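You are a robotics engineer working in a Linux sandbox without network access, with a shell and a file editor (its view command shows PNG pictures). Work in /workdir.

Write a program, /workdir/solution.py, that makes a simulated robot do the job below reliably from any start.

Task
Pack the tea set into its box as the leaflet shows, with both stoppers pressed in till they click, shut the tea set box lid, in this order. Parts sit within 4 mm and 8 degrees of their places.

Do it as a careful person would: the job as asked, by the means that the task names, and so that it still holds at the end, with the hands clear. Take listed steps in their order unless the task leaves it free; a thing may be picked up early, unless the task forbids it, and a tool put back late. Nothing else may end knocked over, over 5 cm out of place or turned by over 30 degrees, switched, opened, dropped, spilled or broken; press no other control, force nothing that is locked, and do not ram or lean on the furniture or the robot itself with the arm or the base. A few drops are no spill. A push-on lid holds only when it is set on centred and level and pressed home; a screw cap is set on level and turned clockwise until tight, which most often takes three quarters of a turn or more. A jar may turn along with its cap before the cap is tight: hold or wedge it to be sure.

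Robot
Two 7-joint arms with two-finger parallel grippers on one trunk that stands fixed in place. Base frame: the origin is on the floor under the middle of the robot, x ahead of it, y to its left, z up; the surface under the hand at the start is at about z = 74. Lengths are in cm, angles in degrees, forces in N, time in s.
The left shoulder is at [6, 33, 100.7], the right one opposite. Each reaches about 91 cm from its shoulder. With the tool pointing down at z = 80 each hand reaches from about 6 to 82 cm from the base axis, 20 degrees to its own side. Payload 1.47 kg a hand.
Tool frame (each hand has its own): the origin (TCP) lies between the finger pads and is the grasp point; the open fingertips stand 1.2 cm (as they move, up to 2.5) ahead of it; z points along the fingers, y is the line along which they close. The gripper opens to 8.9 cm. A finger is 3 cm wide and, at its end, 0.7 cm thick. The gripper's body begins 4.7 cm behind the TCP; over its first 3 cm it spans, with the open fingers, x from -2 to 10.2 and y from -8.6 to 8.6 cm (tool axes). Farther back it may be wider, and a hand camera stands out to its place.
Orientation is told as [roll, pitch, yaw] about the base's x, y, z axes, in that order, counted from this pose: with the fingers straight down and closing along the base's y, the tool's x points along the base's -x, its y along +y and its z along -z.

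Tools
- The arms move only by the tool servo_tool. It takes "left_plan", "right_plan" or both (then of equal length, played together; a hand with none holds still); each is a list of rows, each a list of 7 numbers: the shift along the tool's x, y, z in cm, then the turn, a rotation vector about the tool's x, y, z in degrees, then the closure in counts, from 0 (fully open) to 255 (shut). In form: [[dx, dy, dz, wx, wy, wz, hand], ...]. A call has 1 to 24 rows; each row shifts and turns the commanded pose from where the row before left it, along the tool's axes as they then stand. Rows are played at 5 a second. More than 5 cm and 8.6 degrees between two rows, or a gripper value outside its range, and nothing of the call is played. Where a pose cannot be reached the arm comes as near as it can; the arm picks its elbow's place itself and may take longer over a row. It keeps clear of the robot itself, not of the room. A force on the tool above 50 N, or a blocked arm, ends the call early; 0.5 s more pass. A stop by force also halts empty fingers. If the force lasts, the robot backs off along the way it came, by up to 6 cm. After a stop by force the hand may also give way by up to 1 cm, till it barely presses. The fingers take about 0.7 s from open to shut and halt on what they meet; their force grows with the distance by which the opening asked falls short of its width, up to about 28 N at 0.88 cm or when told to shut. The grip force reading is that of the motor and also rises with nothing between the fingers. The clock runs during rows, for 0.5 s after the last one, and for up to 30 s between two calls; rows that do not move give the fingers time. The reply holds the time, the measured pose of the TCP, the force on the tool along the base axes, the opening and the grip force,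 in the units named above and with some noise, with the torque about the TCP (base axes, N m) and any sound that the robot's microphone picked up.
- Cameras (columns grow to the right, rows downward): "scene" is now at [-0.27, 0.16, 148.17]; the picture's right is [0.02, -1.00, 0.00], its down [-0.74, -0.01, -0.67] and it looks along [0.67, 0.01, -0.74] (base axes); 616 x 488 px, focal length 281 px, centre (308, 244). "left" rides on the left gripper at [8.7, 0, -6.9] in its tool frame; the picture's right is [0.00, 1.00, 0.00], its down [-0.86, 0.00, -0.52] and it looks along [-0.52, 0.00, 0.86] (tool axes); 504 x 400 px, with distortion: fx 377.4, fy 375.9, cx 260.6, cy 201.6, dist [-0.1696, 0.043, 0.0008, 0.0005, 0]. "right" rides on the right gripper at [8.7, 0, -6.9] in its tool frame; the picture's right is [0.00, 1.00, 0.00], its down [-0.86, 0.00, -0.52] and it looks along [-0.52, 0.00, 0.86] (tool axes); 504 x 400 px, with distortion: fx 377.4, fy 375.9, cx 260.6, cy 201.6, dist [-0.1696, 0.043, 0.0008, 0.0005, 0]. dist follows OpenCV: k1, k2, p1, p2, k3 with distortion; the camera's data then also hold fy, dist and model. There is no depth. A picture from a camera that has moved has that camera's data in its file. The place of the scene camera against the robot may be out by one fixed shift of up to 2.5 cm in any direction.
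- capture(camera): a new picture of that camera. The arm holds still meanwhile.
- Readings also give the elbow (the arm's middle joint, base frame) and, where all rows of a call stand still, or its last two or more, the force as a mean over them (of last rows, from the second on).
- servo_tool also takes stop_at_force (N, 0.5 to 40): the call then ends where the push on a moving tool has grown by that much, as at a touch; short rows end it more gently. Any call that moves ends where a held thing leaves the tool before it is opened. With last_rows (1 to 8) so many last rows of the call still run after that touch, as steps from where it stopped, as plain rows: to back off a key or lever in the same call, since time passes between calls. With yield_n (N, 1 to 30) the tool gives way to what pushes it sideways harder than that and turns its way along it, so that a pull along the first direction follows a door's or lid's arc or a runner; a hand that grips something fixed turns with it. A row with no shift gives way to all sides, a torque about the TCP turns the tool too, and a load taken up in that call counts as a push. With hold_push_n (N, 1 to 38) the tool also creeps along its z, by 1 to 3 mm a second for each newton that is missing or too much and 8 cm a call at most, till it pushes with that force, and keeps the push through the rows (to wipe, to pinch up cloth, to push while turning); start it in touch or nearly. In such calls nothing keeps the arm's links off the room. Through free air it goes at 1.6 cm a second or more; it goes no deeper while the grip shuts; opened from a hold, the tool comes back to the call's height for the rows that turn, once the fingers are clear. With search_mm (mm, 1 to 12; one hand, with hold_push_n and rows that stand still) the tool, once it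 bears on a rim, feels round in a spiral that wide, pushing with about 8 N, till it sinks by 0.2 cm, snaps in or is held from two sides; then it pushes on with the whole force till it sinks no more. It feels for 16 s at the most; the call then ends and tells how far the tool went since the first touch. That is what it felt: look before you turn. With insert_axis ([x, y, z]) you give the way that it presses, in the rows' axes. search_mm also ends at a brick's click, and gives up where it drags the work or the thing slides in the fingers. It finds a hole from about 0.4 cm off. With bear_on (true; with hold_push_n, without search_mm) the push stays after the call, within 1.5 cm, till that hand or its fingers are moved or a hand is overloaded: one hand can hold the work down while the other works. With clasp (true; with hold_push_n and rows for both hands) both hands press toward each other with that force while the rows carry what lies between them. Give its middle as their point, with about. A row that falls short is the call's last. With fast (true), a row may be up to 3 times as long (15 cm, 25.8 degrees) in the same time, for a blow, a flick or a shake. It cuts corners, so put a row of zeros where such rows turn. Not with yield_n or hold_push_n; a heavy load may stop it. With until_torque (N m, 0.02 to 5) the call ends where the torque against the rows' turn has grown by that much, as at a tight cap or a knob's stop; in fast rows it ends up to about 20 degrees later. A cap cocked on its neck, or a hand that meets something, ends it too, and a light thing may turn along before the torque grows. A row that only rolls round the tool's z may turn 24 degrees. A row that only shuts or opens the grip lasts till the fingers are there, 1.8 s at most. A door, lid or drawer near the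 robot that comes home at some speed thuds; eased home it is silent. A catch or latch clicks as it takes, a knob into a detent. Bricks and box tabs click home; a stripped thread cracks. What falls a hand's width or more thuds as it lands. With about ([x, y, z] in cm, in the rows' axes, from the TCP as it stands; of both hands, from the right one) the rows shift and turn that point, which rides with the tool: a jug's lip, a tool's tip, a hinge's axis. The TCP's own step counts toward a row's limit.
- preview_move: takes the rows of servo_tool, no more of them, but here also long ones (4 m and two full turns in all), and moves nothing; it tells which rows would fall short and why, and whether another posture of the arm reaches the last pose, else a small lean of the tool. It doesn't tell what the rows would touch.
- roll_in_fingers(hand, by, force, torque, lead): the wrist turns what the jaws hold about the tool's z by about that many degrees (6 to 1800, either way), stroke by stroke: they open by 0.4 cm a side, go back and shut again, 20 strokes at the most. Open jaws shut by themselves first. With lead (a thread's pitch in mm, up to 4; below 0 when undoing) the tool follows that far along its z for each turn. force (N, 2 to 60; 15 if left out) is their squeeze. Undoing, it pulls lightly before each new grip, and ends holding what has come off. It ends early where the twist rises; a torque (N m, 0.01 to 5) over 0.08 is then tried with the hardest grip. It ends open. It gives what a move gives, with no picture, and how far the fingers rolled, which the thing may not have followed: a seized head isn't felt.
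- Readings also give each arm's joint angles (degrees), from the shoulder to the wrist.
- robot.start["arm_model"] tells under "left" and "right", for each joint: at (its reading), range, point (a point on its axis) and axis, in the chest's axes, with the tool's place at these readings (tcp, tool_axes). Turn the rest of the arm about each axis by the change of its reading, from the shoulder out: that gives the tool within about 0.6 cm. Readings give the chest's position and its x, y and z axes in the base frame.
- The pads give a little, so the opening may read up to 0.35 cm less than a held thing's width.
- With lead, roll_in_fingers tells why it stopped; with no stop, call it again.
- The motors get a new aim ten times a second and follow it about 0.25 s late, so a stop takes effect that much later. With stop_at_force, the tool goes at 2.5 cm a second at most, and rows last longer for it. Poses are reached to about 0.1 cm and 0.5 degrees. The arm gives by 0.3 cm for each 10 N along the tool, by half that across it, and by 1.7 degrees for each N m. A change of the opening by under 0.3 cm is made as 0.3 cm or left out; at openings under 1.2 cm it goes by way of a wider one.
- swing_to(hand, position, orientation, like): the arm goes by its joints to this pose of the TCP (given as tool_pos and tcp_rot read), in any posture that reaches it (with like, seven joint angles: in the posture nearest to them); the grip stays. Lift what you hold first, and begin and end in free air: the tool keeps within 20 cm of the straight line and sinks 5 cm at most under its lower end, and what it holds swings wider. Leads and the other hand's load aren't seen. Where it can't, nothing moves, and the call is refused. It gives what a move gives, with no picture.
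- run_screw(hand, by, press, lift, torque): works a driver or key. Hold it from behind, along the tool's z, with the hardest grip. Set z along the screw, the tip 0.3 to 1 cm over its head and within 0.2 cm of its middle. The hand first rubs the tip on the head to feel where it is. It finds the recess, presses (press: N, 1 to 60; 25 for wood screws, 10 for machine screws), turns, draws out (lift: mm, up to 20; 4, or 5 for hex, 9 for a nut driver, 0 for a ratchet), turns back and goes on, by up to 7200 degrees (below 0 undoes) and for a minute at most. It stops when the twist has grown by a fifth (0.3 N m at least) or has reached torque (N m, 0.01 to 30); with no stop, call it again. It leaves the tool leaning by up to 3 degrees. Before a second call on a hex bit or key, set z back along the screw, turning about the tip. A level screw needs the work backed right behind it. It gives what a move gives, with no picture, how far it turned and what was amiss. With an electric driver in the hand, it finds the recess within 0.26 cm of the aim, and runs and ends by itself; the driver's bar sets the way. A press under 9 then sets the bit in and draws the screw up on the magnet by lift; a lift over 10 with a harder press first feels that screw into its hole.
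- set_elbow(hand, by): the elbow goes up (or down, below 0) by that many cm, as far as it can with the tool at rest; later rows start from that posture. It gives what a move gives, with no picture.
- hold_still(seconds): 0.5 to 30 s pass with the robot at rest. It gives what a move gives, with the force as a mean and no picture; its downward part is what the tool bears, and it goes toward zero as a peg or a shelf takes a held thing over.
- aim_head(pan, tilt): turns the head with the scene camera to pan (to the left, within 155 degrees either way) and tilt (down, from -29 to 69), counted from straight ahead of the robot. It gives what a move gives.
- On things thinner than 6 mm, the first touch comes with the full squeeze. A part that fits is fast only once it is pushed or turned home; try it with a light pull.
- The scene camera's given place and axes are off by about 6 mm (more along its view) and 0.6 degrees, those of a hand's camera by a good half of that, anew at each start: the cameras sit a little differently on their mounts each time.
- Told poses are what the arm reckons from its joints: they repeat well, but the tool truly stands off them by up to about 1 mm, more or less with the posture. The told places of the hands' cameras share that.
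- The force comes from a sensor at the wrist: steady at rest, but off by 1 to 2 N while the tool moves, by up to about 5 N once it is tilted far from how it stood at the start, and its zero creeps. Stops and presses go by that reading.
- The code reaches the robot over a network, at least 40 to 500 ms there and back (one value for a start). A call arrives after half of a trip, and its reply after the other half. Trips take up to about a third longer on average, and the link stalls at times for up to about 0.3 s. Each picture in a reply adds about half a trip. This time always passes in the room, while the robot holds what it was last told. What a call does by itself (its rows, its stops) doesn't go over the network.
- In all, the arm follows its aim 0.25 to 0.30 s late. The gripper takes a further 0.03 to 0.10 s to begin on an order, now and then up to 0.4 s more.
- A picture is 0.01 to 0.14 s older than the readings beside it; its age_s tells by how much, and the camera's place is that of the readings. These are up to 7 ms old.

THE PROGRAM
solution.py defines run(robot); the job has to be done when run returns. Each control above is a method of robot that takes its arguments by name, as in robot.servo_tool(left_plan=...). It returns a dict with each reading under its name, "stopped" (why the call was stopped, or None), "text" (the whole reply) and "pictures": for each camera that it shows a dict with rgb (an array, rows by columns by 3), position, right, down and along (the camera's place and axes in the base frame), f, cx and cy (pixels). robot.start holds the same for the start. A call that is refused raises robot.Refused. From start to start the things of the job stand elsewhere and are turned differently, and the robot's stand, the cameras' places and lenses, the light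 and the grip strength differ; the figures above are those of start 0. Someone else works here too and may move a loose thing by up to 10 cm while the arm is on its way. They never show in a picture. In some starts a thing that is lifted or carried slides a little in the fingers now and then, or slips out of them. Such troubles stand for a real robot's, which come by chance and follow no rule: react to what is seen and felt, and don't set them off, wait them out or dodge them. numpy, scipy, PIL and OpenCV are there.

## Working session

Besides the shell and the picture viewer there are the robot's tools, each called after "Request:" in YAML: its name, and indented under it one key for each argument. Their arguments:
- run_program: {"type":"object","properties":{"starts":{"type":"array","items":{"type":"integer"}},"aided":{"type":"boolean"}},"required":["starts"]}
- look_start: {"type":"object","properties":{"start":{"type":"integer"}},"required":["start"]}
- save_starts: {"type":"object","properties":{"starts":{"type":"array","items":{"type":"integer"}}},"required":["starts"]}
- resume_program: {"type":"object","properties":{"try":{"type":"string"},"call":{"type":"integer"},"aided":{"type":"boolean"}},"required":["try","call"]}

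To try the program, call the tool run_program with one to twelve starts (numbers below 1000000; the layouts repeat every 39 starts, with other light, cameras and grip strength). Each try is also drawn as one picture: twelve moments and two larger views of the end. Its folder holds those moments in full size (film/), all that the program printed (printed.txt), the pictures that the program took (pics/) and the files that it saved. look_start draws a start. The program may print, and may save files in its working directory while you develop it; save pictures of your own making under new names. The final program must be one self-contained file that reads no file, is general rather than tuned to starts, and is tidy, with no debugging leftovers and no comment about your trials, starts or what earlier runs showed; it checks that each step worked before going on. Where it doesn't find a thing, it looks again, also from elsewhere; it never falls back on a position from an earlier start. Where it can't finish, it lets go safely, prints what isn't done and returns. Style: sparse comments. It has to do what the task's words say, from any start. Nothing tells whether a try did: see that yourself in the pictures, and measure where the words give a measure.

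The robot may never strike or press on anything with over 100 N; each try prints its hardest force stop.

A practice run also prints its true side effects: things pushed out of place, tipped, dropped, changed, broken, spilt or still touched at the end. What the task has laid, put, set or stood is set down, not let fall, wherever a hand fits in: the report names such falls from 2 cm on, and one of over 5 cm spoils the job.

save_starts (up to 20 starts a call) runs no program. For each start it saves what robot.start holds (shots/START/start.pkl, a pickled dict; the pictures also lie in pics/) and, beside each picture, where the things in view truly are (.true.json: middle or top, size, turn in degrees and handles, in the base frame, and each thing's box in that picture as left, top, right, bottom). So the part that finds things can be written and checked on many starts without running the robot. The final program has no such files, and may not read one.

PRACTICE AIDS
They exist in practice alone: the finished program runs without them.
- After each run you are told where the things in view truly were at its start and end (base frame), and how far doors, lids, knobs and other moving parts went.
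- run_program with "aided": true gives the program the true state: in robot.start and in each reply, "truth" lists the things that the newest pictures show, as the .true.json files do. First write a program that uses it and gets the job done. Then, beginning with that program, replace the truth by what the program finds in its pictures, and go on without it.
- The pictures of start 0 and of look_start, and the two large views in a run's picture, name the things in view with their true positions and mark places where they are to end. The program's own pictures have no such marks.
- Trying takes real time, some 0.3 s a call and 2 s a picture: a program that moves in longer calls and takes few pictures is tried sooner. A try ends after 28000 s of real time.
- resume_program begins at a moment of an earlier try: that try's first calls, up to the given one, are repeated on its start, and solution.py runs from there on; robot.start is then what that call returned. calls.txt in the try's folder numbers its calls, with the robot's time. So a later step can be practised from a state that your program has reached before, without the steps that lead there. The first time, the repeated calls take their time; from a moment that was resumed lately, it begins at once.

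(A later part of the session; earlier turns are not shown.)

```bash
cd /workdir/dev; for r in 055_start183 057_start192 058_start179 060_start192; do echo $r; grep -B1 -A2 REFUSED ../runs/$r/trace.txt | sed -E 's/ F \[[^]]*\]//; s/ M \[[^]]*\]//; s/  +/ /g' | cut -c1-140; done; sed -n 135,330p ../src/g_job.py
```

```text
055_start183
!! Setback: the cup does not go into its place
 REFUSED swing_to it found no way there; nothing moved
686 1084 r recover>go>swing>swing 0 [ 41.97 -26.28 84.7 ] [ 15.7 -0.8 -115.3] o 4.85 21.4 J [ 18 -14 -5 158 -26 27 -30] 
687 1087 r recover>go>swing>swing 0 [ 28.16 -36.97 82.49] [ 0.1 12.1 -75.1] o 4.85 21.6 J [ -18 -31 -1 170 13 48 -132] 
057_start192
292 444 l _carry2>carry>go>swing 0 [85.47 55.17 82.25] [ 0.1 48. 169.6] o 1.29 21.9 J [-18 64 1 59 57 24 -75] 
 REFUSED swing_to it found no way there; nothing moved
293 447 l carry>go>swing>swing 0 [74.2 41.6 81.43] [ -0.9 18.5 -158.6] o 1.29 22.1 J [ -6 41 0 90 -10 32 24] 
294 450 l carry>go>swing>swing 0 [63.43 38.19 86.17] [ -0.1 47.9 -127.4] o 1.29 22.0 J [ 6 19 -2 120 -78 39 121] 
--
 ## sits_well ('cup', True, array([ 0.03, 0.06, 0.14, -0.18, 0.85, -0. ]), ('true', [-0.03, 0.1, 0.02], 'yaw', 0, 'tilt', 0, 'box', [0.02, 0
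 REFUSED swing_to it found no way there; nothing moved
447 687 r park>go>swing>swing 0 [ 50.4 -33.79 103.88] [ -4.8 0.9 129.1] o 6.21 0.1 J [ 0 -10 -2 117 2 69 48] 
448 689 r park>go>swing>swing 0 [ 28.02 -48.02 112.03] [ 0. 10.2 169.9] o 6.21 0.0 J [-37 -48 -1 132 4 86 -27] 
058_start179
412 626 l pack>carry>go>swing 0 [50.3 53.62 83.03] [-0.3 59.9 69.9] o 4.95 27.6 J [ -39 58 0 63 29 112 -152] 
 REFUSED swing_to it found no way there; nothing moved
 REFUSED swing_to it found no way there; nothing moved
413 628 l go>swing>swing>swing 0 [48.52 45.69 85.14] [ 43.3 -1.2 115.3] o 4.95 27.9 J [-19 39 0 83 4 101 -84] 
414 630 l go>swing>swing>swing 0 [48.03 40.38 89.99] [-10. -37.1 159. ] o 4.95 27.3 J [ 2 20 -1 104 -21 89 -16] 
060_start192
182 306 l stage>carry>go>swing 0 [87.61 49.89 85.98] [ 0.1 47.9 160.8] o 1.29 21.8 J [-16 64 2 53 50 32 -72] 
 REFUSED swing_to it found no way there; nothing moved
183 309 l carry>go>swing>swing 0 [73.8 40.31 82.77] [ -1.7 14.6 -156.6] o 1.29 21.9 J [ -5 41 0 86 -10 40 26] 
184 312 l carry>go>swing>swing 0 [61.69 40.26 87.41] [ -0.2 48.1 -116.7] o 1.29 22.0 J [ 6 18 0 119 -70 48 121] 
                headings.append(state[3])
            if len(views) == 4:
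                break
        if len(views) < 2:
            raise Mishap(f'the {arm.side} camera could not make out the box')
        arm.eye, world.box = fit_mount(views, boxes)
        around = apply(world.box, outline(rectangle(-23, 23, -16, 11, 0), 1, True)[:, 0])
        for view in views:
            view.solids = world.solids()
        tints = np.vstack([view.sample(view.project(around[view.shows(around)]))[:, :2] for view in views])
        cast = np.median(np.r_[tints[norm(tints) < 0.22], [(0, 0)]], 0)
        arm.balance = arm.balance + cast
        for view in views:
            view.tone[..., :2] -= cast
        return views

    def survey(self, enough, passes=1):
        """Look over the table till enough() holds or nothing is left to see."""
        world = self.world
        for _ in range(20):
            doubtful = [part.at for part in world.loose() if not part.sure and world.missing()[part.kind]]
            wanted = np.vstack([world.cells[(world.seen < passes) & world.on_table(world.cells, 2)][::3], *doubtful * 60])
            if enough() or not len(wanted):
                break
            options = []
            for arm in self.free_arms():
                targets = self.planner.random.choice(wanted, 450)
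                for state in self.viewpoints(arm, targets, 35 if passes == 1 else 27)[:90]:
                    effort = 150 + norm((state - arm.state) * [1, 1, 1, 0.2, 0.4]) + 0.7 * abs(state[4] - 31)
                    gain = world.in_view(self.imagine(arm, state), wanted).sum()
                    options.append((gain / effort, arm, state))
            merit, arm, state = max(options, key=lambda option: option[0], default=(0, None, None))
            if merit == 0:
                break
            self.travel(arm, state, OPEN)
            world.note(self.look(arm))
        return enough()

    def close_up(self, point, distance=22, besides=()):
        """A picture of a place from near by: from above, or from another side than these views."""
        def effort(arm, state):
            along = (tool_frame(state) @ CAMERA)[:3, 2]
            askew = max((100 * along @ view.pose[:3, 2] for view in besides), default=0.5 * abs(state[4] - 31))
            return norm((state - arm.state) * [1, 1, 1, 0.2, 0.4]) + 4 * askew

        for farther in (0, 5, 10, 17):
            options = [(arm, state) for arm in self.free_arms()
                       for state in self.viewpoints(arm, np.tile(point, (300, 1)), distance + farther)
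                       if self.world.in_view(self.imagine(arm, state), point[None])[0]]
            if options:
                arm, state = min(options, key=lambda option: effort(*option))
                self.travel(arm, state, OPEN)
                return self.look(arm)
        raise Mishap('no hand can get a close look')

    def refit_box(self, view, load=None):
        world, covered = self.world, view.covered.copy()
        for part in world.parts + [load] * bool(load):
            view.paint(apply(part.pose, part.kind.hull), covered, grow=3)
        view = view.but(covered=covered, solids=view.solids[1:])
        if view.shows(apply(world.box, BOX_EDGES[:, 0])).sum() > 30:
            box, agree = follow_box(view, world.box)
            if agree > 0.5:
                world.set_box(box)
                world.checked = False
            elif agree < 0.35 and not world.checked:
                world.in_doubt = True
                raise Mishap('the box is not where it was')

    def check_box(self):
        """See from the head where the box stands and at which angle its lid rests."""
        world = self.world
        for arm in self.arms:
            self.park(arm)
        box, world.angle, match = find_box(self.look_from_head(), world.box, world.rest)
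        if match > 0.8 and norm(twist(inverse(world.box) @ box) * [1, 1, 0, 0, 0, 0.3]) > 1:
            world.set_box(box)
        world.in_doubt, world.checked = False, True

    # Taking and putting

    def reach_for(self, part, target):
        """Bring a hand over the part and look at it from there. Gives the way to move it."""
        hidden = False
        for looks in range(5):
            way = self.planner.way(part, target, self.free_arms())
            if way is None:
                raise Mishap(f'no grip for the {part.kind.name}')
            hover = shifted(way.take, UP * HOVER)
            if looks and norm((way.arm.state - hover) * [1, 1, 1, 0.06, 0.06]) < 1.5:
                break
            self.travel(way.arm, hover, part.gape)
            if hidden or looks == 4:
                break
            view = self.look(way.arm)
            hidden = self.world.on_table(part.at) and likeness(view, part.kind, part.pose)[1] < 0.7
            if not hidden:
                self.inspect(view, part)
            if hidden or not (looks or part.turn_seen):
                self.inspect(self.close_up(part.at + UP * part.kind.height, 17, [view] * (part.kind is PITCHER)), part)
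        return way

    def inspect(self, view, part):
        kind = part.kind
        if not self.world.on_table(part.at):
            self.measure([view], part, 0.02)
            return
        sightings = judge(view, [(other, part.pose) for other in KINDS if other.colour == kind.colour])
        if sightings:
            part.weight = 0
            self.world.update(part, view, sightings)
        if not any(one.kind is kind and one.score > 0.35 for one in sightings):
            self.world.forget(part, 14)
            self.world.note(view)
        if part.kind is not kind or part not in self.world.parts:
            raise Mishap(f'the {kind.name} is not where it was seen')

    def take(self, part, way):
        arm, kind, world = way.arm, part.kind, self.world
        arm.align(shifted(way.take, UP * 3))
        if arm.line(way.take, 0.5, stop_at_force=6) and arm.state[2] > way.take[2] + 0.3:
            self.give_way(arm, way.take, f'the fingers met something at the {kind.name}')
        arm.grip(part.width - SQUEEZE)
        width = float(arm.read('opening'))
        if not part.width - 0.6 < width < part.width + 0.5:
            empty = width < arm.opening + 0.2
            if empty:
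                world.mirages.append((kind, part.at))
            if empty or world.on_table(part.at):
                world.forget(part, 14)
            arm.grip(part.gape)
            self.give_way(arm, way.take, f'the fingers missed the {kind.name}')
        tool = arm.pose
        across = (part.at - tool[:3, 3]) @ tool[:3, 1] * tool[:3, 1]
        turn = wrap(arm.state[3] - yaw_of(part.pose), 180) if kind is SCOOP else 0
        arm.load = Part(kind, inverse(tool) @ frame(-across) @ part.pose @ frame(turn=turn))
        world.parts.remove(part)
        self.origins[arm], self.recent = (part, way), []
        if stopped := arm.line(shifted(way.take, UP * HOVER), 1.0):
            raise Mishap(f'lifting the {kind.name} was stopped: {stopped}')

    def give_way(self, arm, state, reason):
        self.planner.setbacks.append((arm, state))
        arm.line(shifted(arm.state, UP * (state[2] + HOVER - arm.state[2])))
        raise Mishap(reason)

    def sight_load(self, arm, jolted):
        """Measure how the held part sits in the fingers. Gives the picture and the part's pose."""
        view, tool, load = self.look(arm), arm.pose, arm.load
        kind, width = load.kind, float(arm.read('opening'))
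        if not arm.holds_load():
            raise Mishap(f'the {kind.name} slipped out of the fingers')
        tip = tip_ahead(width)
        fingers = [cuboid(tool, (-1.55, 1.55), y, (tip - 5, tip + 0.05))
                   for y in ((width / 2, width / 2 + 1.3), (-width / 2 - 1.3, -width / 2))]
        close, pose = [view.but(covered=0 * view.covered, solids=fingers)], tool @ load.pose
        pads, turn = frame(apply(pose, UP * kind.contact), arm.state[3]), bool(kind.period)
        rough = fit_part(close, kind, pose, (0.5, 0.1, 0.5, 1, 5, 0), (1.0, 0.5, 0.2), False, pads)[0]
        starts = [(pose, 0.05), (rough, 0.05), *[(frame(-UP * slide) @ pose, 0.15) for slide in (0.35, 0.7, 1.05)]]
        firm, *slid = (fit_part(close, kind, start, (0.08, 0.05, rise, 0.3, 1 + 2 * jolted, 2 * turn), (0.25, 0.15, 0.1), True, pads)
                       for start, rise in starts)
        pose, agree = max(firm, *slid, key=lambda found: found[1] + 0.15 * (found is firm))
        if agree > 0.4:
            load.pose = inverse(tool) @ pose
        return view, Part(kind, tool @ load.pose)

    def aim(self, arm, target, heading):
        """The state at which the held part stands upright at the target."""
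        held, period = arm.load.pose, arm.load.kind.period
        state = np.array([0, 0, 0, heading, upright_tilt(held)])
        if period:
            state[3] += wrap(yaw_of(target) - yaw_of(tool_frame(state) @ held), period)
        return shifted(state, target[:3, 3] - (tool_frame(state) @ held)[:3, 3])

    def put(self, way, seat):
        """Lower the held part into its seat, feeling past any rim that it meets."""
        arm, world, kind = way.arm, self.world, seat.kind
        nudge = np.zeros(3)
        for attempt in range(5):
            held = arm.load.at
            self.refit_box(*self.sight_load(arm, attempt > 0))
            nudge *= norm(arm.load.at - held) < 0.35
            target = world.seat_pose(seat)
            if seat.host:
                target[:2, 3] = (target[:3, 3] + apply(world.filling(host_seat(seat)).pose, seat.at))[:2] / 2
            goal = shifted(self.aim(arm, target, way.put[3]), nudge)
            goal[2] = max(goal[2], way.put[2] + way.short - (0.1 if way.short else 1))
            depth = 1.0 if seat.host else FOAM - seat.at[2]
            if stopped := arm.align(shifted(goal, UP * (depth + 0.5 - way.short))):
                raise Mishap(f'lowering the {kind.name} was stopped: {stopped}')
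            margin = 0.45 if kind in STOPPERS or way.short else 0.2
            away = self.feel_down(arm, shifted(goal, UP * margin), apply(target, UP * depth))
            if away is not None:
                nudge += 0.16 * away
            elif self.press_home(arm, shifted(goal, UP * min(way.put[2] + way.short - goal[2], 0))):
                part = Part(kind, target, seat=seat)
```

```bash
cd /workdir; cat src/a_models.py src/b_arm.py > solution.py; cat >> solution.py <<'EOF'
import pickle
def run(robot):
    L, R = Arm(robot, 'left'), Arm(robot, 'right'); rnd = np.random.default_rng(1); out = []
    for a in (R, L): a.swing(a.posture_at(a.home))
    for a, s in ((R, 1), (L, -1)):
        hub = np.array([40, 0, 100, 30 * s, 10.]); a.swing(a.posture_at(hub)); n = 0
        while n < 90:
            st = a.chain.unwound([rnd.uniform(26, 48), s * rnd.uniform(-8, 36), rnd.uniform(86, 94), rnd.uniform(-100, 100), rnd.choice([0, 24, 36, 48, 60])])
            q, ok = a.chain.solve(st[None]); c, r = a.chain.balls(q); T = tool_frame(st)
            b = np.r_[np.c_[c[0], r], np.c_[apply(T, BODY_BALLS[:, :3]), BODY_BALLS[:, 3]]]
            base = (norm(b[:, :2] - (6, 33 * s)) - b[:, 3]).min(); mast = (norm(b[:, :2] - (0, 0)) - b[:, 3]).min()
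            if not ok[0] or min(base, mast) > 16 or min(base - 5, mast - 2) < 0: continue
            n += 1
            try:
                a.take_in(robot.swing_to(hand=a.side, position=T[:3, 3].tolist(), like=np.degrees(q[0]).tolist(), orientation=Rotation.from_matrix(T[:3, :3] @ DOWN).as_euler('xyz', degrees=True).tolist()))
                out.append((a.side, st, q[0], b, a.posture, a.reading['stopped'])); a.swing(a.posture_at(hub))
            except robot.Refused as e: out.append((a.side, st, q[0], b, None, str(e)))
        a.swing(a.posture_at(a.home))
    pickle.dump(out, open('self.pkl', 'wb'))
EOF
```

```text
(no output)
```

Request:
run_program:
  starts: [3]
  aided: true

```text
start 3: the program ran to its end; ended at 954 s after 359 calls; force stops 0; side effects: none; picture: runs/064_start3/film.png
truly, at the start (base frame, cm): tea set box middle [70.0, 4.5, 75.8], turned -94.0 degrees; celadon pot middle [86.0, 35.2, 76.4], turned -88.0 degrees; celadon pot lid middle [68.9, 29.1, 75.4], turned -174.0 degrees; celadon pitcher middle [72.2, -20.6, 76.6], turned 83.0 degrees; celadon strainer middle [78.0, -40.3, 75.2], turned -128.0 degrees; small caddy middle [74.1, 38.5, 76.5], turned -108.0 degrees; small caddy middle [51.4, -30.0, 76.5], turned -132.0 degrees; celadon cup middle [51.5, 43.2, 75.5], turned 24.0 degrees; celadon cup middle [75.5, 30.0, 75.5], turned 177.0 degrees; celadon cup middle [48.0, 27.4, 75.5], turned 100.0 degrees; celadon cup middle [55.6, -20.2, 75.5], turned 75.0 degrees; celadon cup middle [73.2, -29.4, 75.5], turned -53.0 degrees; celadon cup middle [61.8, -34.0, 75.5], turned 179.0 degrees; clay tea pet middle [64.6, 42.2, 75.4], turned 24.0 degrees; clay lid rest middle [52.8, -40.8, 75.3], turned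 54.0 degrees; bamboo scoop middle [81.9, -28.5, 74.7], turned -92.0 degrees
truly, at the end (base frame, cm): tea set box middle [70.0, 4.5, 75.8], turned -94.0 degrees; celadon pot middle [86.0, 35.2, 76.4], turned -88.0 degrees; celadon pot lid middle [68.9, 29.1, 75.4], turned -174.0 degrees; celadon pitcher middle [72.2, -20.6, 76.6], turned 83.0 degrees; celadon strainer middle [78.0, -40.3, 75.2], turned -128.0 degrees; small caddy middle [74.1, 38.5, 76.5], turned -108.0 degrees; small caddy middle [51.4, -30.0, 76.5], turned -132.0 degrees; celadon cup middle [51.5, 43.2, 75.5], turned 24.0 degrees; celadon cup middle [75.5, 30.0, 75.5], turned 177.0 degrees; celadon cup middle [48.0, 27.4, 75.5], turned 100.0 degrees; celadon cup middle [55.6, -20.2, 75.5], turned 75.0 degrees; celadon cup middle [73.2, -29.4, 75.5], turned -53.0 degrees; celadon cup middle [61.8, -34.0, 75.5], turned 179.0 degrees; clay tea pet middle [64.6, 42.2, 75.4], turned 24.0 degrees; clay lid rest middle [52.8, -40.8, 75.3], turned 54.0 degrees; bamboo scoop middle [81.9, -28.5, 74.7], turned -92.0 degrees
```

```bash
cd /workdir/dev; sh build.sh; cat > q8.py <<'EOF'
from load import *
import pickle
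D=pickle.load(open('/workdir/runs/064_start3/self.pkl','rb'));rows=[]
for side,st,q,b,post,msg in D:
    s=1 if side=='right' else -1
    g=norm(b[:,:3]-(6,33*s,100.7))-b[:,3];m=norm(b[:,:2])-b[:,3]
    dq=-1 if post is None else np.degrees(np.abs(post[0]-q).max())
    rows.append((side[0],round(g.min(),1),int(g.argmin()),round(m.min(),1),int(m.argmin()),round(dq),st.round().tolist(),np.degrees(q).round().tolist(),str(msg)[:30]))
print(len(rows));print('odd');[print(*r) for r in sorted(rows,key=lambda r:r[1]) if r[5]<0 or r[5]>6]
ok=[r for r in rows if 0<=r[5]<=6];print('ok, least base');[print(*r) for r in sorted(ok,key=lambda r:r[1])[:6]];print('least mast');[print(*r) for r in sorted(ok,key=lambda r:r[3])[:6]]
EOF
./py q8.py; cut -c1-170 mock.out | sed 's/The tea set is packed and the lid is shut/OK/'
```

```text
180
odd
r 7.2 23 4.8 2 -1 [37.0, 27.0, 94.0, -5.0, 60.0] [79.0, 39.0, 0.0, 82.0, -66.0, 70.0, 115.0] it found no way there; nothing
r 8.2 23 5.3 2 -1 [34.0, 20.0, 89.0, -24.0, 48.0] [78.0, 37.0, 0.0, 86.0, -48.0, 76.0, 123.0] it found no way there; nothing
l 8.9 23 3.4 2 -1 [33.0, -12.0, 89.0, 50.0, 60.0] [79.0, 45.0, 0.0, 78.0, -44.0, 101.0, 138.0] it found no way there; nothing
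l 9.3 23 6.2 2 -1 [32.0, -34.0, 91.0, -27.0, 48.0] [75.0, 36.0, 0.0, 89.0, -64.0, 38.0, 95.0] it found no way there; nothing
l 10.5 23 6.0 6 -1 [33.0, -16.0, 90.0, 9.0, 60.0] [80.0, 24.0, 0.0, 111.0, -68.0, 69.0, 131.0] it found no way there; nothing
l 11.2 23 7.5 2 -1 [39.0, -22.0, 90.0, -1.0, 60.0] [74.0, 32.0, 0.0, 101.0, -77.0, 58.0, 124.0] it found no way there; nothing
r 12.8 23 8.0 6 -1 [33.0, 12.0, 87.0, -19.0, 48.0] [77.0, 22.0, 0.0, 113.0, -54.0, 65.0, 129.0] it found no way there; nothing
r 20.7 23 7.7 13 21 [29.0, 2.0, 90.0, -22.0, 48.0] [79.0, 2.0, 0.0, 133.0, -52.0, 68.0, 132.0] None
l 25.7 23 14.7 7 8 [35.0, -2.0, 86.0, 20.0, 36.0] [63.0, 7.0, 0.0, 132.0, -50.0, 49.0, 121.0] None
r 27.4 25 13.6 7 13 [31.0, 5.0, 94.0, -28.0, 24.0] [67.0, 1.0, 0.0, 123.0, -28.0, 61.0, 109.0] None
r 28.8 23 14.0 13 9 [32.0, -3.0, 92.0, -32.0, 36.0] [66.0, -7.0, 0.0, 137.0, -41.0, 63.0, 122.0] None
l 28.9 22 15.0 7 12 [33.0, -5.0, 93.0, 16.0, 24.0] [64.0, -0.0, 0.0, 127.0, -30.0, 53.0, 98.0] None
l 29.2 23 9.7 23 12 [33.0, -2.0, 88.0, -6.0, 48.0] [66.0, -4.0, 0.0, 147.0, -81.0, 41.0, 127.0] None
ok, least base
l 9.8 23 4.6 2 1 [32.0, -34.0, 88.0, -20.0, 36.0] [75.0, 43.0, 0.0, 79.0, -44.0, 45.0, 84.0] None
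r 11.6 23 2.8 2 2 [34.0, 14.0, 93.0, -53.0, 60.0] [78.0, 49.0, 0.0, 63.0, -44.0, 110.0, 132.0] None
l 12.3 22 6.8 2 0 [29.0, -27.0, 88.0, -5.0, 24.0] [75.0, 34.0, 0.0, 89.0, -29.0, 53.0, 87.0] None
r 12.4 23 8.0 2 0 [36.0, 27.0, 91.0, 12.0, 48.0] [73.0, 31.0, 0.0, 96.0, -64.0, 46.0, 104.0] None
r 12.6 13 2.9 2 0 [39.0, 24.0, 87.0, -35.0, 48.0] [75.0, 60.0, 0.0, 50.0, -44.0, 90.0, 118.0] None
l 13.0 23 5.7 2 1 [39.0, -36.0, 91.0, -22.0, 48.0] [71.0, 45.0, 0.0, 75.0, -59.0, 41.0, 89.0] None
least mast
r 11.6 23 2.8 2 2 [34.0, 14.0, 93.0, -53.0, 60.0] [78.0, 49.0, 0.0, 63.0, -44.0, 110.0, 132.0] None
r 12.6 13 2.9 2 0 [39.0, 24.0, 87.0, -35.0, 48.0] [75.0, 60.0, 0.0, 50.0, -44.0, 90.0, 118.0] None
r 31.0 22 3.6 23 3 [26.0, -1.0, 88.0, 6.0, 48.0] [76.0, -14.0, 0.0, 156.0, -73.0, 47.0, 127.0] None
r 14.7 23 3.9 2 1 [44.0, 34.0, 87.0, -4.0, 48.0] [72.0, 67.0, 0.0, 42.0, -51.0, 68.0, 95.0] None
l 14.1 25 4.1 2 1 [27.0, -34.0, 88.0, -4.0, 0.0] [73.0, 57.0, 0.0, 46.0, 0.0, 77.0, 68.0] None
l 17.9 13 4.3 2 1 [33.0, -25.0, 89.0, 51.0, 24.0] [73.0, 53.0, 0.0, 50.0, -20.0, 90.0, 126.0] None
0 calls 333 pics 46 cpu 38 lid 0 LEFT ['pot'] S:pot lidx2 | Lr20 | Ll0 | !333 OK.
1 calls 297 pics 45 cpu 31 lid 0 LEFT ['pot'] S:pot | Lr0 | !297 OK.
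2 calls 291 pics 43 cpu 27 lid 0 LEFT ['pot'] Lr0 | !291 OK.
3 calls 318 pics 46 cpu 24 lid 0 LEFT ['pot'] S:pitcher | S:scoop | hook r -25 | Lr92 | Ll0 | !318 OK.
4 calls 312 pics 46 cpu 25 lid 0 LEFT ['pot'] S:scoop | Lr0 | !312 OK.
5 calls 313 pics 49 cpu 28 lid 0 LEFT ['pot'] S:scoop | hook r -15 | Ll0 | !313 OK.
6 calls 364 pics 53 cpu 40 lid 0 LEFT ['pot'] S:potx2 | Lr45 | Ll0 | !364 OK.
7 calls 359 pics 50 cpu 34 lid 0 LEFT ['pot'] S:white stopperx2 | Lr45 | S:cupx2 | Ll0 | !359 OK.
8 calls 375 pics 51 cpu 37 lid 0 LEFT ['pot', 'cup'] S:black stopper | S:pot lidx2 | Lr20 | Lr0 | !375 OK.
9 calls 320 pics 44 cpu 26 lid 0 LEFT ['pot'] S:cupx2 | Lr45 | Ll0 | !320 OK.
10 calls 348 pics 49 cpu 34 lid 0 LEFT ['pot'] S:scoop | S:tea petx2 | Lr20 | Ll0 | !348 OK.
11 calls 307 pics 43 cpu 27 lid 0 LEFT ['pot'] Lr92 | Ll0 | !307 OK.
12 calls 327 pics 50 cpu 41 lid 0 LEFT ['pot'] S:black caddyx2 | Lr45 | Lr0 | !327 OK.
13 calls 328 pics 54 cpu 30 lid 0 LEFT ['pot'] Ll0 | !328 OK.
14 calls 377 pics 58 cpu 55 lid 0 LEFT ['pot'] S:potx2 | Lr20 | S:scoopx3 | hook r -20 | Ll0 | !377 OK.
15 calls 412 pics 56 cpu 56 lid 0 LEFT ['pot'] S:white caddy | S:pot | S:tea petx2 | Ll60x2 | Lr45 | Ll108 | Lr0 | !412 OK.
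16 calls 331 pics 46 cpu 54 lid 0 LEFT ['pot'] S:pitcherx2 | Ll45 | Ll0 | unreached [36. -1. 79.  0. 40.]x2 | !331 OK.
17 calls 279 pics 42 cpu 29 lid 0 LEFT ['pot'] Ll0 | !279 OK.
18 calls 288 pics 44 cpu 29 lid 0 LEFT ['pot'] Ll0 | !288 OK.
19 calls 378 pics 52 cpu 48 lid 0 LEFT ['pot'] S:pitcherx2 | Ll20 | S:cup | S:lid rest | Ll0 | !378 OK.
20 calls 382 pics 49 cpu 41 lid 0 LEFT ['pot'] S:pitcher | S:white stopperx2 | Ll20 | Ll0 | !382 OK.
21 calls 297 pics 42 cpu 44 lid 0 LEFT ['pot'] !257 Setback: no free way for the hand | Ll0 | !297 OK.
22 calls 335 pics 47 cpu 46 lid 0 LEFT ['pot'] S:pot lidx2 | Lr45 | Lr0 | !335 OK.
23 calls 352 pics 50 cpu 55 lid 0 LEFT ['pot'] S:white caddyx2 | Ll45 | S:pitcher | Ll0 | !352 OK.
24 calls 285 pics 42 cpu 29 lid 0 LEFT ['pot'] Ll0 | !285 OK.
25 calls 392 pics 55 cpu 50 lid 0 LEFT ['pot'] S:scoopx7 | Ll45x2 | stroke r | S:cup | hook r -40 | Lr0 | unreached [46.  4. 79.  0. 40.]x2 | !392 The tea set is packed a
26 calls 303 pics 43 cpu 30 lid 0 LEFT ['pot'] Lr92 | Ll0 | !303 OK.
27 calls 338 pics 46 cpu 54 lid 0 LEFT ['pot'] S:pitcherx2 | Lr20 | S:cup | Ll0 | !338 OK.
28 calls 299 pics 47 cpu 34 lid 0 LEFT ['pot'] Lr0 | !299 OK.
29 calls 286 pics 42 cpu 32 lid 0 LEFT ['pot'] Ll0 | unreached [36. -1. 79.  0. 40.]x2 | !286 OK.
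30 calls 293 pics 42 cpu 32 lid 0 LEFT ['pot'] Lr0 | unreached [44.  0. 79. -5. 40.]x2 | !293 OK.
31 calls 353 pics 48 cpu 46 lid 0 LEFT ['pot'] S:black stopper | S:pot lidx2 | Lr20 | Ll0 | !353 OK.
32 calls 498 pics 82 cpu 57 lid 0 LEFT ['pot'] S:pitcherx2 | Ll20 | Lr20 | S:pot lid | Ll0 | !498 OK.
33 calls 339 pics 47 cpu 43 lid 0 LEFT ['pot'] S:strainerx2 | Ll20 | Lr0 | !339 OK.
34 calls 337 pics 46 cpu 35 lid 0 LEFT ['pot'] S:cupx2 | Lr20 | Ll0 | !337 OK.
35 calls 310 pics 45 cpu 33 lid 0 LEFT ['pot'] S:scoop | Ll0 | !310 OK.
36 calls 311 pics 50 cpu 31 lid 0 LEFT ['pot'] S:pot lid | Ll0 | !311 OK.
37 calls 309 pics 43 cpu 29 lid 0 LEFT ['pot'] S:pot lid | Lr92 | Ll0 | !309 OK.
```

```bash
cd /workdir/dev; sed -n 330,760p ../src/g_job.py
```

```text
                part = Part(kind, target, seat=seat)
                self.release(arm, part)
                return part
            arm.line(shifted(goal, UP * HOVER), 1.0)
        self.give_way(arm, goal, f'the {kind.name} does not go into its place')

    def feel_down(self, arm, goal, mouth):
        """Go down to the goal. If the load bears on a rim on the way, gives the way off that rim."""
        free = arm.wrench(mouth)
        for _ in range(3):
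            if arm.line(goal, 0.25, stop_at_force=3.5):
                arm.line(shifted(arm.state, -0.25 * UP))
            force, torque = arm.wrench(mouth) - free
            if arm.state[2] < goal[2] + 0.2 and force[2] < 1 + 0.7 * norm(force[:2]):
                return None
            if norm(force) > 1.2:
                break
        away = force * [1, 1, 0] + np.cross(torque, UP) / arm.load.kind.extent
        return away / max(norm(away), 0.3)

    def press_home(self, arm, goal):
        if arm.load.kind not in STOPPERS:
            arm.line(goal, 0.25, stop_at_force=2)
            return True
        for force in (13, 19, 25):
            arm.line(shifted(goal, -UP * force / 8), 0.15, stop_at_force=force)
            if arm.heard('snap'):
                return True
        return False

    def release(self, arm, part):
        self.world.parts.append(part)
        arm.let_go()

    def measure(self, views, part, rise):
        """Fit a part that is in the box. Gives the share of its edges that agree."""
        kind, world, boxes = part.kind, self.world, []
        for view in views:
            self.refit_box(view)
            boxes.append(world.box)
        views = [view.but(pose=world.box @ inverse(box) @ view.pose, solids=view.solids + [world.foam()])
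                 for view, box in zip(views, boxes)]
        spread = (0.3, 0.3, rise, 2, 2 * len(views), 4 * (kind is SCOOP))
        fits = [fit_part(views, kind, part.pose, spread, (0.5, 0.25, 0.12))]
        if kind is SCOOP:       # its edges are easily mistaken for those of its slot
            fits += [fit_part(views, kind, part.pose @ frame((0, y, 0), turn), spread, (0.12, 0.1))
                     for y, turn in grid((-0.1, 0, 0.1), (-1, 0, 1))]
        part.pose, agree = max(fits, key=lambda found: found[1])
        for view in views if len(kind.marks) else ():
            turned, clarity = turn_of(view, kind, part.pose)
            if clarity > 1.8:
                part.turn_to(yaw_of(turned), clarity)
        return agree

    def sits_well(self, arm, part):
        """Whether a packed part is as the leaflet shows. In any doubt, a look from another side decides."""
        kind, views = part.kind, [self.look(arm)]

        def well():
            part.pose, part.turn_weight = self.world.seat_pose(part.seat), 2.4
            agree = self.measure(views, part, 0.12 * len(views))
            off = inverse(self.world.seat_pose(part.seat)) @ part.pose
            end_on_rim = kind is SCOOP and abs(off[2, 0]) > sin(1.7)
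            return (agree > 0.4 and norm(off[:3, 3]) < 0.38 and lean_of(off) < 5 and not end_on_rim
                    and abs(wrap(yaw_of(off), kind.period or 1)) < {POT_LID: 15, POT: 8}.get(kind, 5.5))

        if well() and part.turn_seen and kind not in (SCOOP, PITCHER):
            return True
        with suppress(Mishap):
            views.append(self.close_up(part.at + UP * kind.belly, 19, views))
        return well()

    def carry(self, way):
        try:
            self.go(way.arm, shifted(way.put, UP * HOVER))
        except Mishap:
            if way.arm.holds_load():
                self.planner.setbacks.append((way.arm, way.put))
            raise

    def pack(self, part, seat):
        way = self.reach_for(part, self.world.seat_pose(seat))
        self.take(part, way)
        self.carry(way)
        part = self.put(way, seat)
        if not self.sits_well(way.arm, part) and part.kind not in STOPPERS:
            part.seat, part.trust = None, 1.0
            raise Mishap(f'the {part.kind.name} does not sit well')

    def stage(self, part, seat, shunned=None):
        """Move the part to a place on the table from which it can be packed."""
        if way := self.planner.righting(part, self.free_arms()):
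            self.travel(way.arm, shifted(way.take, UP * HOVER), part.gape)
        elif (target := self.planner.staging(part, self.free_arms(), seat, shunned)) is not None:
            way = self.reach_for(part, target)
        else:
            return self.tow(part)
        self.take(part, way)
        self.carry(way)
        self.set_down(way.arm, part, way.put)
        return True

    def make_room(self, wanted):
        """Move away a part that stands close by."""
        near = [part for part in self.world.loose()
                if part is not wanted and part.sure and self.seat_for(part) and wanted.crowded_from(part.at)]
        near.sort(key=lambda part: norm(part.at - wanted.at))
        return any(self.stage(part, self.seat_for(part), wanted) for part in near)

    def tow(self, part):
        """Pull and turn a scoop that cannot be gripped as it lies."""
        planner, world, arms = self.planner, self.world, self.free_arms()
        if not planner.towing(part, arms):
            return False
        world.note(self.close_up(part.at))
        for _ in range(4):
            part = next(iter(world.loose(SCOOP)), None)
            if not (plan := part and planner.taking_cost(part, arms) == np.inf and planner.towing(part, arms)):
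                break
            arm, states = plan
            self.travel(arm, states[0], 0)
            on_top = arm.line(states[1], 0.4, stop_at_force=2)
            lift = arm.state[2] - states[1, 2] - 0.35 if on_top else 0
            if arm.follow(tool_frame(shifted(states[1:], UP * lift)), stop_at_force=12):
                planner.setbacks.append((arm, states[1]))
            arm.line(shifted(arm.state, UP * 3))
            world.forget(part, 14)
            world.note(self.close_up(part.at))
        return True

    def set_down(self, arm, part, goal):
        arm.line(shifted(goal, UP * 1.5), 1.0)
        arm.line(goal, 0.25, stop_at_force=3)
        pose = arm.pose @ arm.load.pose
        if part.toppled:
            arm.let_go()
            return self.seek(arm, replace(part, pose=pose))
        height = TABLE if self.world.on_table(pose[:3, 3]) else part.at[2]
        part.pose = frame([*pose[:2, 3], height], yaw_of(pose) if part.kind.period else 0)
        part.weight = part.turn_weight = 0
        part.trust = 1.0
        self.release(arm, part)
        self.world.note(self.look(arm))

    # The lid

    def sight_lid(self, arm):
        world, view = self.world, self.look(arm)
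        self.refit_box(view)
        if self.planner.holds:
            world.angle = follow_lid(view, world.box, world.angle, 10)
        elif world.angle:
            angle = follow_lid(view, world.box, world.angle, 28)
            world.angle = world.rest = angle if angle < LID_OPEN - 6 else LID_OPEN

    def take_lid(self, move):
        arm, world, handle, move.shy = move.arm, self.world, move.handle, 0
        self.travel(arm, backed_off(move.state(world.box, world.angle), HOVER), handle.gape)
        self.sight_lid(arm)
        if self.planner.holds and abs(world.angle - move.angles[0]) > 2:
            self.lead_lid(self.leading, move.angles[0])
            self.sight_lid(arm)
        state = move.state(world.box, world.angle)
        arm.align(backed_off(state, 2.5))
        move.idle = arm.read('wrist_force')
        if arm.line(state, 0.5, stop_at_force=3):
            move.shy = min(norm((arm.state - state)[:3]) + 0.2, 0.7)
            arm.line(move.state(world.box, world.angle), 0.5, stop_at_force=3)
        if norm((arm.state - state)[:3]) < 0.9:
            arm.grip(max(handle.width - 0.6, 0.1))
        self.check_lid(move, 'the fingers missed the lid')
        self.planner.holds[arm], self.leading = arm.balls(arm.posture), move

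    def check_lid(self, move, reason, failed=False):
        if failed or abs(move.arm.read('opening') - move.handle.width) > 0.2:
            self.planner.setbacks.append((move.arm, move.arm.state))
            self.let_lid_go(move.arm)
            self.world.in_doubt = not self.planner.holds
            raise Mishap(reason)

    def let_lid_go(self, arm):
        arm.grip(min(arm.opening + 2.2, OPEN))
        self.planner.holds.pop(arm, None)
        self.lowering = self.lowering if self.planner.holds else []
        arm.line(backed_off(arm.state, HOVER), 1.0)

    def lead_lid(self, move, end):
        """Turn the held lid to this angle. The box is light, so the hand yields to any pull in the lid's plane."""
        world, arm = self.world, move.arm

        def axes(angle):
            return lid_frame(world.box, angle)[:3, :3]

        give = (arm.state - move.state(world.box, world.angle))[:3] @ axes(world.angle)
        angles = np.linspace(world.angle, end, 2 + int(abs(end - world.angle) / 4))[1:]
        for stretch in np.array_split(angles, (len(angles) + 1) // 2):
            stopped = arm.follow(tool_frame([shifted(move.state(world.box, a), axes(a) @ give) for a in stretch]))
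            world.angle = stretch[-1]
            self.check_lid(move, 'the lid got away from the hand', stopped)
            pull = (arm.read('wrist_force') - move.idle) @ axes(world.angle)
            give += np.clip(YIELDING * pull, -0.3, 0.3) * [1, 1, 0]
        self.planner.holds[arm] = arm.balls(arm.posture)

    def swing_lid(self, move):
        """Take the lid through the move; the hand keeps hold of it unless it ends open or shut."""
        world, arm, end = self.world, move.arm, move.angles[-1]
        for other in set(self.arms) - {arm}:
            if other in self.planner.holds:
                self.let_lid_go(other)
            self.park(other)
        self.lead_lid(move, np.clip(end, 4, LID_OPEN - 2))
        if end == 0:
            aside = (arm.state - move.state(world.box, world.angle))[:3] * [1, 1, 0]
            arm.follow(tool_frame([shifted(move.state(world.box, a), aside) for a in np.linspace(3.6, -0.8, 16)]), stop_at_force=7)
            self.check_lid(move, 'something keeps the lid from shutting', arm.state[2] > move.state(world.box, 2.8)[2])
        world.angle = end
        if end in (0, LID_OPEN):
            self.let_lid_go(arm)
        if end == LID_OPEN:
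            self.sight_lid(arm)

    def lower_lid(self, moves):
        for move in moves:
            self.take_lid(move)
            self.lowering.append(move)
            self.swing_lid(move)

    def raise_lid(self):
        """Play backward the moves that have lowered the lid."""
        while self.lowering:
            move = self.lowering[-1].reversed()
            if move.arm not in self.planner.holds:
                self.take_lid(move)
            self.swing_lid(move)
            self.lowering = self.lowering[:-1]

    def seat_for(self, part):
        return next((seat for seat in self.world.empty_seats() if seat.kind is part.kind), None)

    def blocked(self, wanted):
        """This part, and those that the open lid keeps from being taken or would rest on."""
        planner, world = self.planner, self.world
        with planner.supposing(LID_OPEN, {}):
            return [part for part in world.loose() if part is wanted or (part.sure and self.seat_for(part) and (
                world.under_lid(part) or planner.taking_cost(part, self.arms) == np.inf))]

    def fetch_blocked(self, wanted=None):
        """While one hand holds the lid down, the other brings out what stands behind it."""
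        tried = []
        for _ in range(len(self.blocked(wanted)) + 3):
            if parts := [part for part in self.blocked(wanted) if part not in tried]:
                tried.append(min(parts, key=lambda part: self.planner.taking_cost(part, self.free_arms())))
                self.attempt(self.stage, tried[-1], self.seat_for(tried[-1]))
                self.survey(lambda: not self.world.missing(), 0)

    def clear_behind_lid(self, wanted):
        planner, blocked, options = self.planner, self.blocked(wanted), []
        for moves, angle, holds in planner.lowerings():
            with planner.supposing(angle, holds):
                arms = self.free_arms()
                if (planner.staging(wanted, arms, self.seat_for(wanted)) is not None
                        or planner.towing(wanted, arms) or planner.righting(wanted, arms)):
                    effort = sum(min(planner.taking_cost(part, arms), 5) for part in blocked)
                    options.append((effort + sum(move.cost + 2 for move in moves), moves))
        if options:
            self.lower_lid(min(options, key=lambda option: option[0])[1])
            self.fetch_blocked(wanted)
            self.raise_lid()
        return bool(options)

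    def bring_lid_to(self, angle):
        self.raise_lid()
        if self.world.in_doubt:
            self.check_box()
        if bool(self.world.angle) != bool(angle):
            moves = self.planner.lid_moves(self.arms, 0)
            if not moves:
                raise Mishap('no grip on the lid')
            if angle:
                self.lowering = moves
                self.raise_lid()
            else:
                self.lower_lid(moves)
            self.check_box()
            if bool(self.world.angle) != bool(angle):
                raise Mishap('the lid did not stay where it was led')

    # The whole

    def find(self, kind):
        """Loose parts of this kind; looks for them if none is known."""
        world = self.world

        def known():
            return any(part.sure for part in world.loose(kind))

        fell_in_box = kind in self.fell and world.in_box(self.fell[kind])
        if not any(self.survey(known, passes) for passes in range(3)) and not fell_in_box:
            lowest = {tuple(holds): moves for moves, _, holds in list(self.planner.lowerings())[::-1]}
            for moves in sorted(lowest.values(), key=len):
                if not known() and world.hidden_by_lid():
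                    self.lower_lid(moves)
                    self.survey(known, 2)
                    self.fetch_blocked()
                    self.raise_lid()
        if not known() and not self.examine(kind, self.fell.get(kind, world.box[:3, 3])):
            world.seen[:] = 0
            self.survey(known)
        return [part for part in world.loose(kind) if part.sure] or world.loose(kind)

    def fill(self, seat):
        parts = self.find(seat.kind)
        if not parts:
            self.tries[seat] += 2
            raise Mishap(f'no {seat.kind.name} was found')
        if inside := [part for part in parts if norm(part.at - self.world.seat_pose(seat)[:3, 3]) < 0.8 and not part.toppled]:
            self.resettings[seat] += 1
            if self.resettings[seat] > RESETTINGS:
                inside[0].seat = seat
                return
        parts = inside or [part for part in parts if not self.world.on_table(part.at)] or parts
        ways = {part: way for part in parts if (way := self.planner.way(part, self.world.seat_pose(seat), self.arms))}
        if ways:
            self.pack(min(ways, key=lambda part: ways[part].cost), seat)
        elif not any(self.stage(part, seat) or self.clear_behind_lid(part) or self.make_room(part) for part in parts):
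            self.survey(lambda: False)
            raise Mishap(f'the {seat.kind.name} cannot be reached')

    def recover(self, arm):
        """Empty the hand: set its part back where it was taken, or look for one that has slipped out."""
        for _ in range(3):
            if arm.holds_load():
                part, way = self.origins[arm]
                with suppress(Mishap):
                    self.go(arm, shifted(way.take, UP * HOVER))
                    self.set_down(arm, part, way.take)
        if arm.load and not arm.holds_load():
            lost, arm.load = replace(self.origins[arm][0], pose=arm.pose @ arm.load.pose), None
            self.seek(arm, lost)

    def seek(self, arm, lost):
        """See where and how a part has come to rest that was last known in this hand."""
        world, self.fell[lost.kind], self.recent, self.examined = self.world, lost.at, [], []
        world.forget(lost, 20)
        arm.line(shifted(arm.state, UP * 5))
        arm.sounds = ''
        self.close_up(np.array([*lost.at[:2], TABLE + FOAM]), 30)
        if not self.examine(lost.kind, lost.at) and (seat := self.seat_for(lost)) and seat.host:
            # On its host it is hard to tell from the host's neck, so the fingers will try there.
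            if norm((world.seat_pose(seat)[:3, 3] - lost.at)[:2]) < 5:
                world.parts.append(Part(lost.kind, world.seat_pose(seat), {lost.kind: 1e3}, 1.0))

    def examine(self, kind, near):
        """Look from several sides at what could be a fallen part. Gives whether it was found."""
        world = self.world
        points = np.reshape(world.strays(self.recent, kind), (-1, 3))
        sightings = (norm(points[:, None] - points) < 2.5).sum(1)
        for _ in range(4):
            tried = sum((norm(points - place) < 3 for other, place in self.examined if other is kind), 0 * sightings)
            if (tried > 1).all():
                break
            cost = norm(points - near) / 12 - np.log(sightings) + 2.5 * tried + 99 * (tried > 1)
            point, views = points[cost.argmin()], []
            self.examined.append((kind, point))
            with suppress(Mishap):
                for _ in range(3):
                    views.append(self.close_up(point + 2 * UP, 21, views))
            pose, match = world.fit_fallen(views, kind, point) if views else (None, 0)
            if match > 0.33:
                for place in (world.seat_pose(seat)[:3, 3] for seat in world.empty_seats() if seat.kind is kind):
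                    if lean_of(pose) < 12 and norm((place - pose[:3, 3])[:2]) < 0.7:
                        pose = frame(place, yaw_of(pose))
                part = Part(kind, pose, {kind: 1e3}, 1.0)
                world.parts = [other for other in world.parts if other.seat or not within(other.at, [part])] + [part]
                world.note(views[0])
                return True
        return False

    def attempt(self, step, *arguments, **options):
        """Whether the step went through. If not, the hands are emptied."""
        try:
            step(*arguments, **options)
        except Exception as mishap:
            print(f'Setback: {mishap}')
            for arm in self.arms:
                with suppress(Exception):
                    self.recover(arm)
            return False
        return True

    def work(self):
        world, tries = self.world, self.tries
        if not any(self.attempt(self.prepare) for _ in range(2)):
            return
        self.attempt(self.survey, lambda: not world.missing())
        for limit in (7, 12):
            while seat := next((seat for seat in world.empty_seats() if tries[seat] < limit and world.ready_for(seat)), None):
                tries[seat] += 1
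                if self.attempt(self.bring_lid_to, LID_OPEN):
                    self.attempt(self.fill, seat)
        for _ in range(0 if world.empty_seats() else 5):
            self.attempt(self.bring_lid_to, 0)

    def finish(self):
        """Let go of everything, take the hands away and tell what is not done."""
        for arm in self.arms:
            self.attempt(self.recover, arm)
            if arm.load:
                self.attempt(arm.line, shifted(arm.state, UP * (TABLE - arm.state[2])), 0.5, stop_at_force=3)
                self.attempt(arm.let_go)
        self.attempt(self.raise_lid)
        for arm in self.arms:
            if arm in self.planner.holds:
                self.attempt(self.let_lid_go, arm)
            self.attempt(self.park, arm)
        undone = [f'the {seat.kind.name} is not packed' for seat in self.world.empty_seats()]
        undone += [f'the {seat.kind.name} may not sit right' for seat, count in self.resettings.items() if count > RESETTINGS]
        undone += ['the lid is not shut'] * bool(self.world.angle or self.world.in_doubt)
        print('Not done: ' + '; '.join(undone) if undone else 'The tea set is packed and the lid is shut.')


def run(robot):
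    packer = Packer(robot)
    try:
        packer.work()
    finally:
        packer.finish()
```

```bash
cd /workdir/dev; sh tr.sh 060_start203 110 122 170; grep -n "def follow_box" -A22 ../src/c_vision.py ../src/d_scene.py | cut -d- -f3- ; grep -n "def find_pockets" -A22 ../src/*.py | cut -d- -f3-; grep -n "def set_box" -A14 ../src/e_world.py; grep -h "box is not where" ../runs/0[456]*/printed.txt | wc -l;  grep -l "box is not where" ../runs/0[456]*/printed.txt
```

```text
110 195 l pack>take>line 8 [56.89 32.33 77.34] [0.1 -0.1 111.5] F [0.3 -0.2 0.2] o 8.4 0.1 
111 196 l pack>take>grip 1 [56.9 32.33 77.34] [0.2 -0.1 111.6] F [0.6 0. 0.] o 7.18 25.2 
112 198 l pack>take>line 5 [56.83 32.33 81.3] [0.2 -0.1 111.6] F [0.4 0.4 -0.7] o 7.18 25.0 
113 200 l carry>go>swing 0 [34.8 56.77 95.46] [-0.1 0.2 -159.] F [0.1 -0.1 -0.8] o 7.18 24.9 
114 203 l carry>go>swing 0 [57.45 4.74 106.05] [0. -0.2 -143.2] F [0.5 0. -0.7] o 7.18 25.2 
115 205 l carry>go>swing 0 [57.49 4.65 82.1] [0. -0.2 -143.3] F [0.4 0. -0.8] o 7.18 25.5 
116 PIC 29 left sight_load>look>look
 sight_load pot agree 0.71 d [-0.06 0.03 -0.02] rot [0.2 -0.81 -0.]
 <genexpr> pot agree 0.77 d [-0.04 0.03 0.01] rot [0.14 -0.24 0.6]
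 <genexpr> pot agree 0.79 d [-0. 0.01 0.01] rot [0.09 0.18 -0.47]
 <genexpr> pot agree 0.60 d [-0.07 -0.03 0.09] rot [0.01 1.13 -0.13]
 <genexpr> pot agree 0.53 d [-0.05 -0.03 0.02] rot [-0.06 -0.61 -0.65]
 <genexpr> pot agree 0.46 d [0.05 -0.04 0.01] rot [0.09 0.14 -0.21]
 settle box agree 0.20 d [0.02 -0.04 0.06] rot [0. 0. -0.12]
 settle box agree 0.40 d [0.01 0.16 0.05] rot [0. 0. -0.23]
 settle box agree 0.45 d [0.05 0.06 -0.] rot [0. 0. 0.01]
!! Setback: the box is not where it was
117 207 l recover>go>swing 0 [57.49 4.65 85.13] [0. -0.2 -143.3] F [0.6 0.4 -1.] o 7.18 25.3 
118 209 l recover>go>swing 0 [61.5 12.89 108.32] [-0.1 0. -122.8] F [0.8 -0.1 -1.4] o 7.18 25.1 
119 211 l recover>go>swing 0 [51.38 58.39 87.3] [0. -0.1 -128.5] F [0.6 0.1 -0.8] o 7.18 25.3 
120 213 l recover>go>swing 0 [56.83 32.32 81.32] [-0.3 0.2 111.6] F [0.3 0.1 -0.9] o 7.18 25.0 
121 215 l recover>set_down>line 4 [56.8 32.32 78.85] [-0.2 0.2 111.7] F [0.7 -0.1 -0.9] o 7.18 25.3 
122 217 l recover>set_down>line 8 [56.79 32.34 77.37] [-0.2 0.2 111.7] F [0.4 -0.1 -1.] o 7.18 24.9 
../src/c_vision.py:419:def follow_box(view, box):
    """The pose of a box that may have been nudged, and the share of its edges that agree."""
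    def settle(start):
        return fit([view], foam_edges, start, (0.3, 0.3, 0.05, 0, 0, 0.3), (0.5, 0.25, 0.12), True)

    here = settle(box)
    if here[1] > 0.7:
        return here
    there = settle(search(view, foam_edges(view, box)[::2], box, 3.2, 0.3, range(-9, 10, 3), True))
    there = settle(search(view, foam_edges(view, there[0]), there[0], 0.4, 0.15, range(-2, 3), True))
    return there if there[1] > max(here[1] + 0.15, 0.6) else here


def follow_lid(view, box, angle, span):
    """The angle near this one at which the picture has the edges of the lid's front wall."""
    angles = np.arange(angle - span, min(angle + span, LID_OPEN + 4), 0.25)
    pixels, normals = on_screen(view, LID_EDGES, np.array([lid_frame(box, a) for a in angles]))
    shown = view.sample(pixels, view.covered, 1) < 0.5
    score = (crispness(view, pixels, normals, 1.5, 0.25) * shown).sum(1) / np.maximum(shown.sum(1), 20)
    best = (score - 0.005 * np.abs(angles - angle)).argmax()
    return angles[best] if score[best] > 0.85 else angle


../src/c_vision.py:413:def find_pockets(view, box, reach):
    """The box's pose from the pockets in its foam, and the share of their edges that agree."""
    box = search(view, BOX_EDGES[::3], box, reach, 0.35, (-2, 0, 2) if reach > 2 else (0,), True)
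    return fit([view], lambda *_: BOX_EDGES, box, (1, 1, 0.6, 0, 0, 2), (0.8, 0.4, 0.2), True)


def follow_box(view, box):
    """The pose of a box that may have been nudged, and the share of its edges that agree."""
    def settle(start):
        return fit([view], foam_edges, start, (0.3, 0.3, 0.05, 0, 0, 0.3), (0.5, 0.25, 0.12), True)

    here = settle(box)
    if here[1] > 0.7:
        return here
    there = settle(search(view, foam_edges(view, box)[::2], box, 3.2, 0.3, range(-9, 10, 3), True))
    there = settle(search(view, foam_edges(view, there[0]), there[0], 0.4, 0.15, range(-2, 3), True))
    return there if there[1] > max(here[1] + 0.15, 0.6) else here


def follow_lid(view, box, angle, span):
    """The angle near this one at which the picture has the edges of the lid's front wall."""
    angles = np.arange(angle - span, min(angle + span, LID_OPEN + 4), 0.25)
    pixels, normals = on_screen(view, LID_EDGES, np.array([lid_frame(box, a) for a in angles]))
88:    def set_box(self, box):
89-        for part in self.parts:
90-            if part.seat:
91-                part.pose = box @ inverse(self.box) @ part.pose
92-        self.box = box
93-
94-    def gaps(self, centres, radii, others, ignore=None):
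95-        """For each set of balls, its least distance from anything in the room."""
96-        rim = [cuboid(self.box, x, y, (0, RIM)) for x, y in (
97-            ((-HALF_X, HALF_X), (-HALF_Y, 0.4 - HALF_Y)), ((-HALF_X, 0.4 - HALF_X), (-HALF_Y, HALF_Y)),
98-            ((HALF_X - 0.4, HALF_X), (-HALF_Y, HALF_Y)))]
99-        gap = np.full(centres.shape[:-1], np.inf)
100-        for planes in self.solids()[1:] + self.room + rim + [self.foam()]:
101-            d = np.maximum(centres @ planes[:, :3].T - planes[:, 3], 0)
102-            gap = np.minimum(gap, np.einsum('...i,...i', d, d))
5
../runs/040_start48/printed.txt
../runs/050_start155/printed.txt
../runs/060_start202/printed.txt
../runs/060_start203/printed.txt
```

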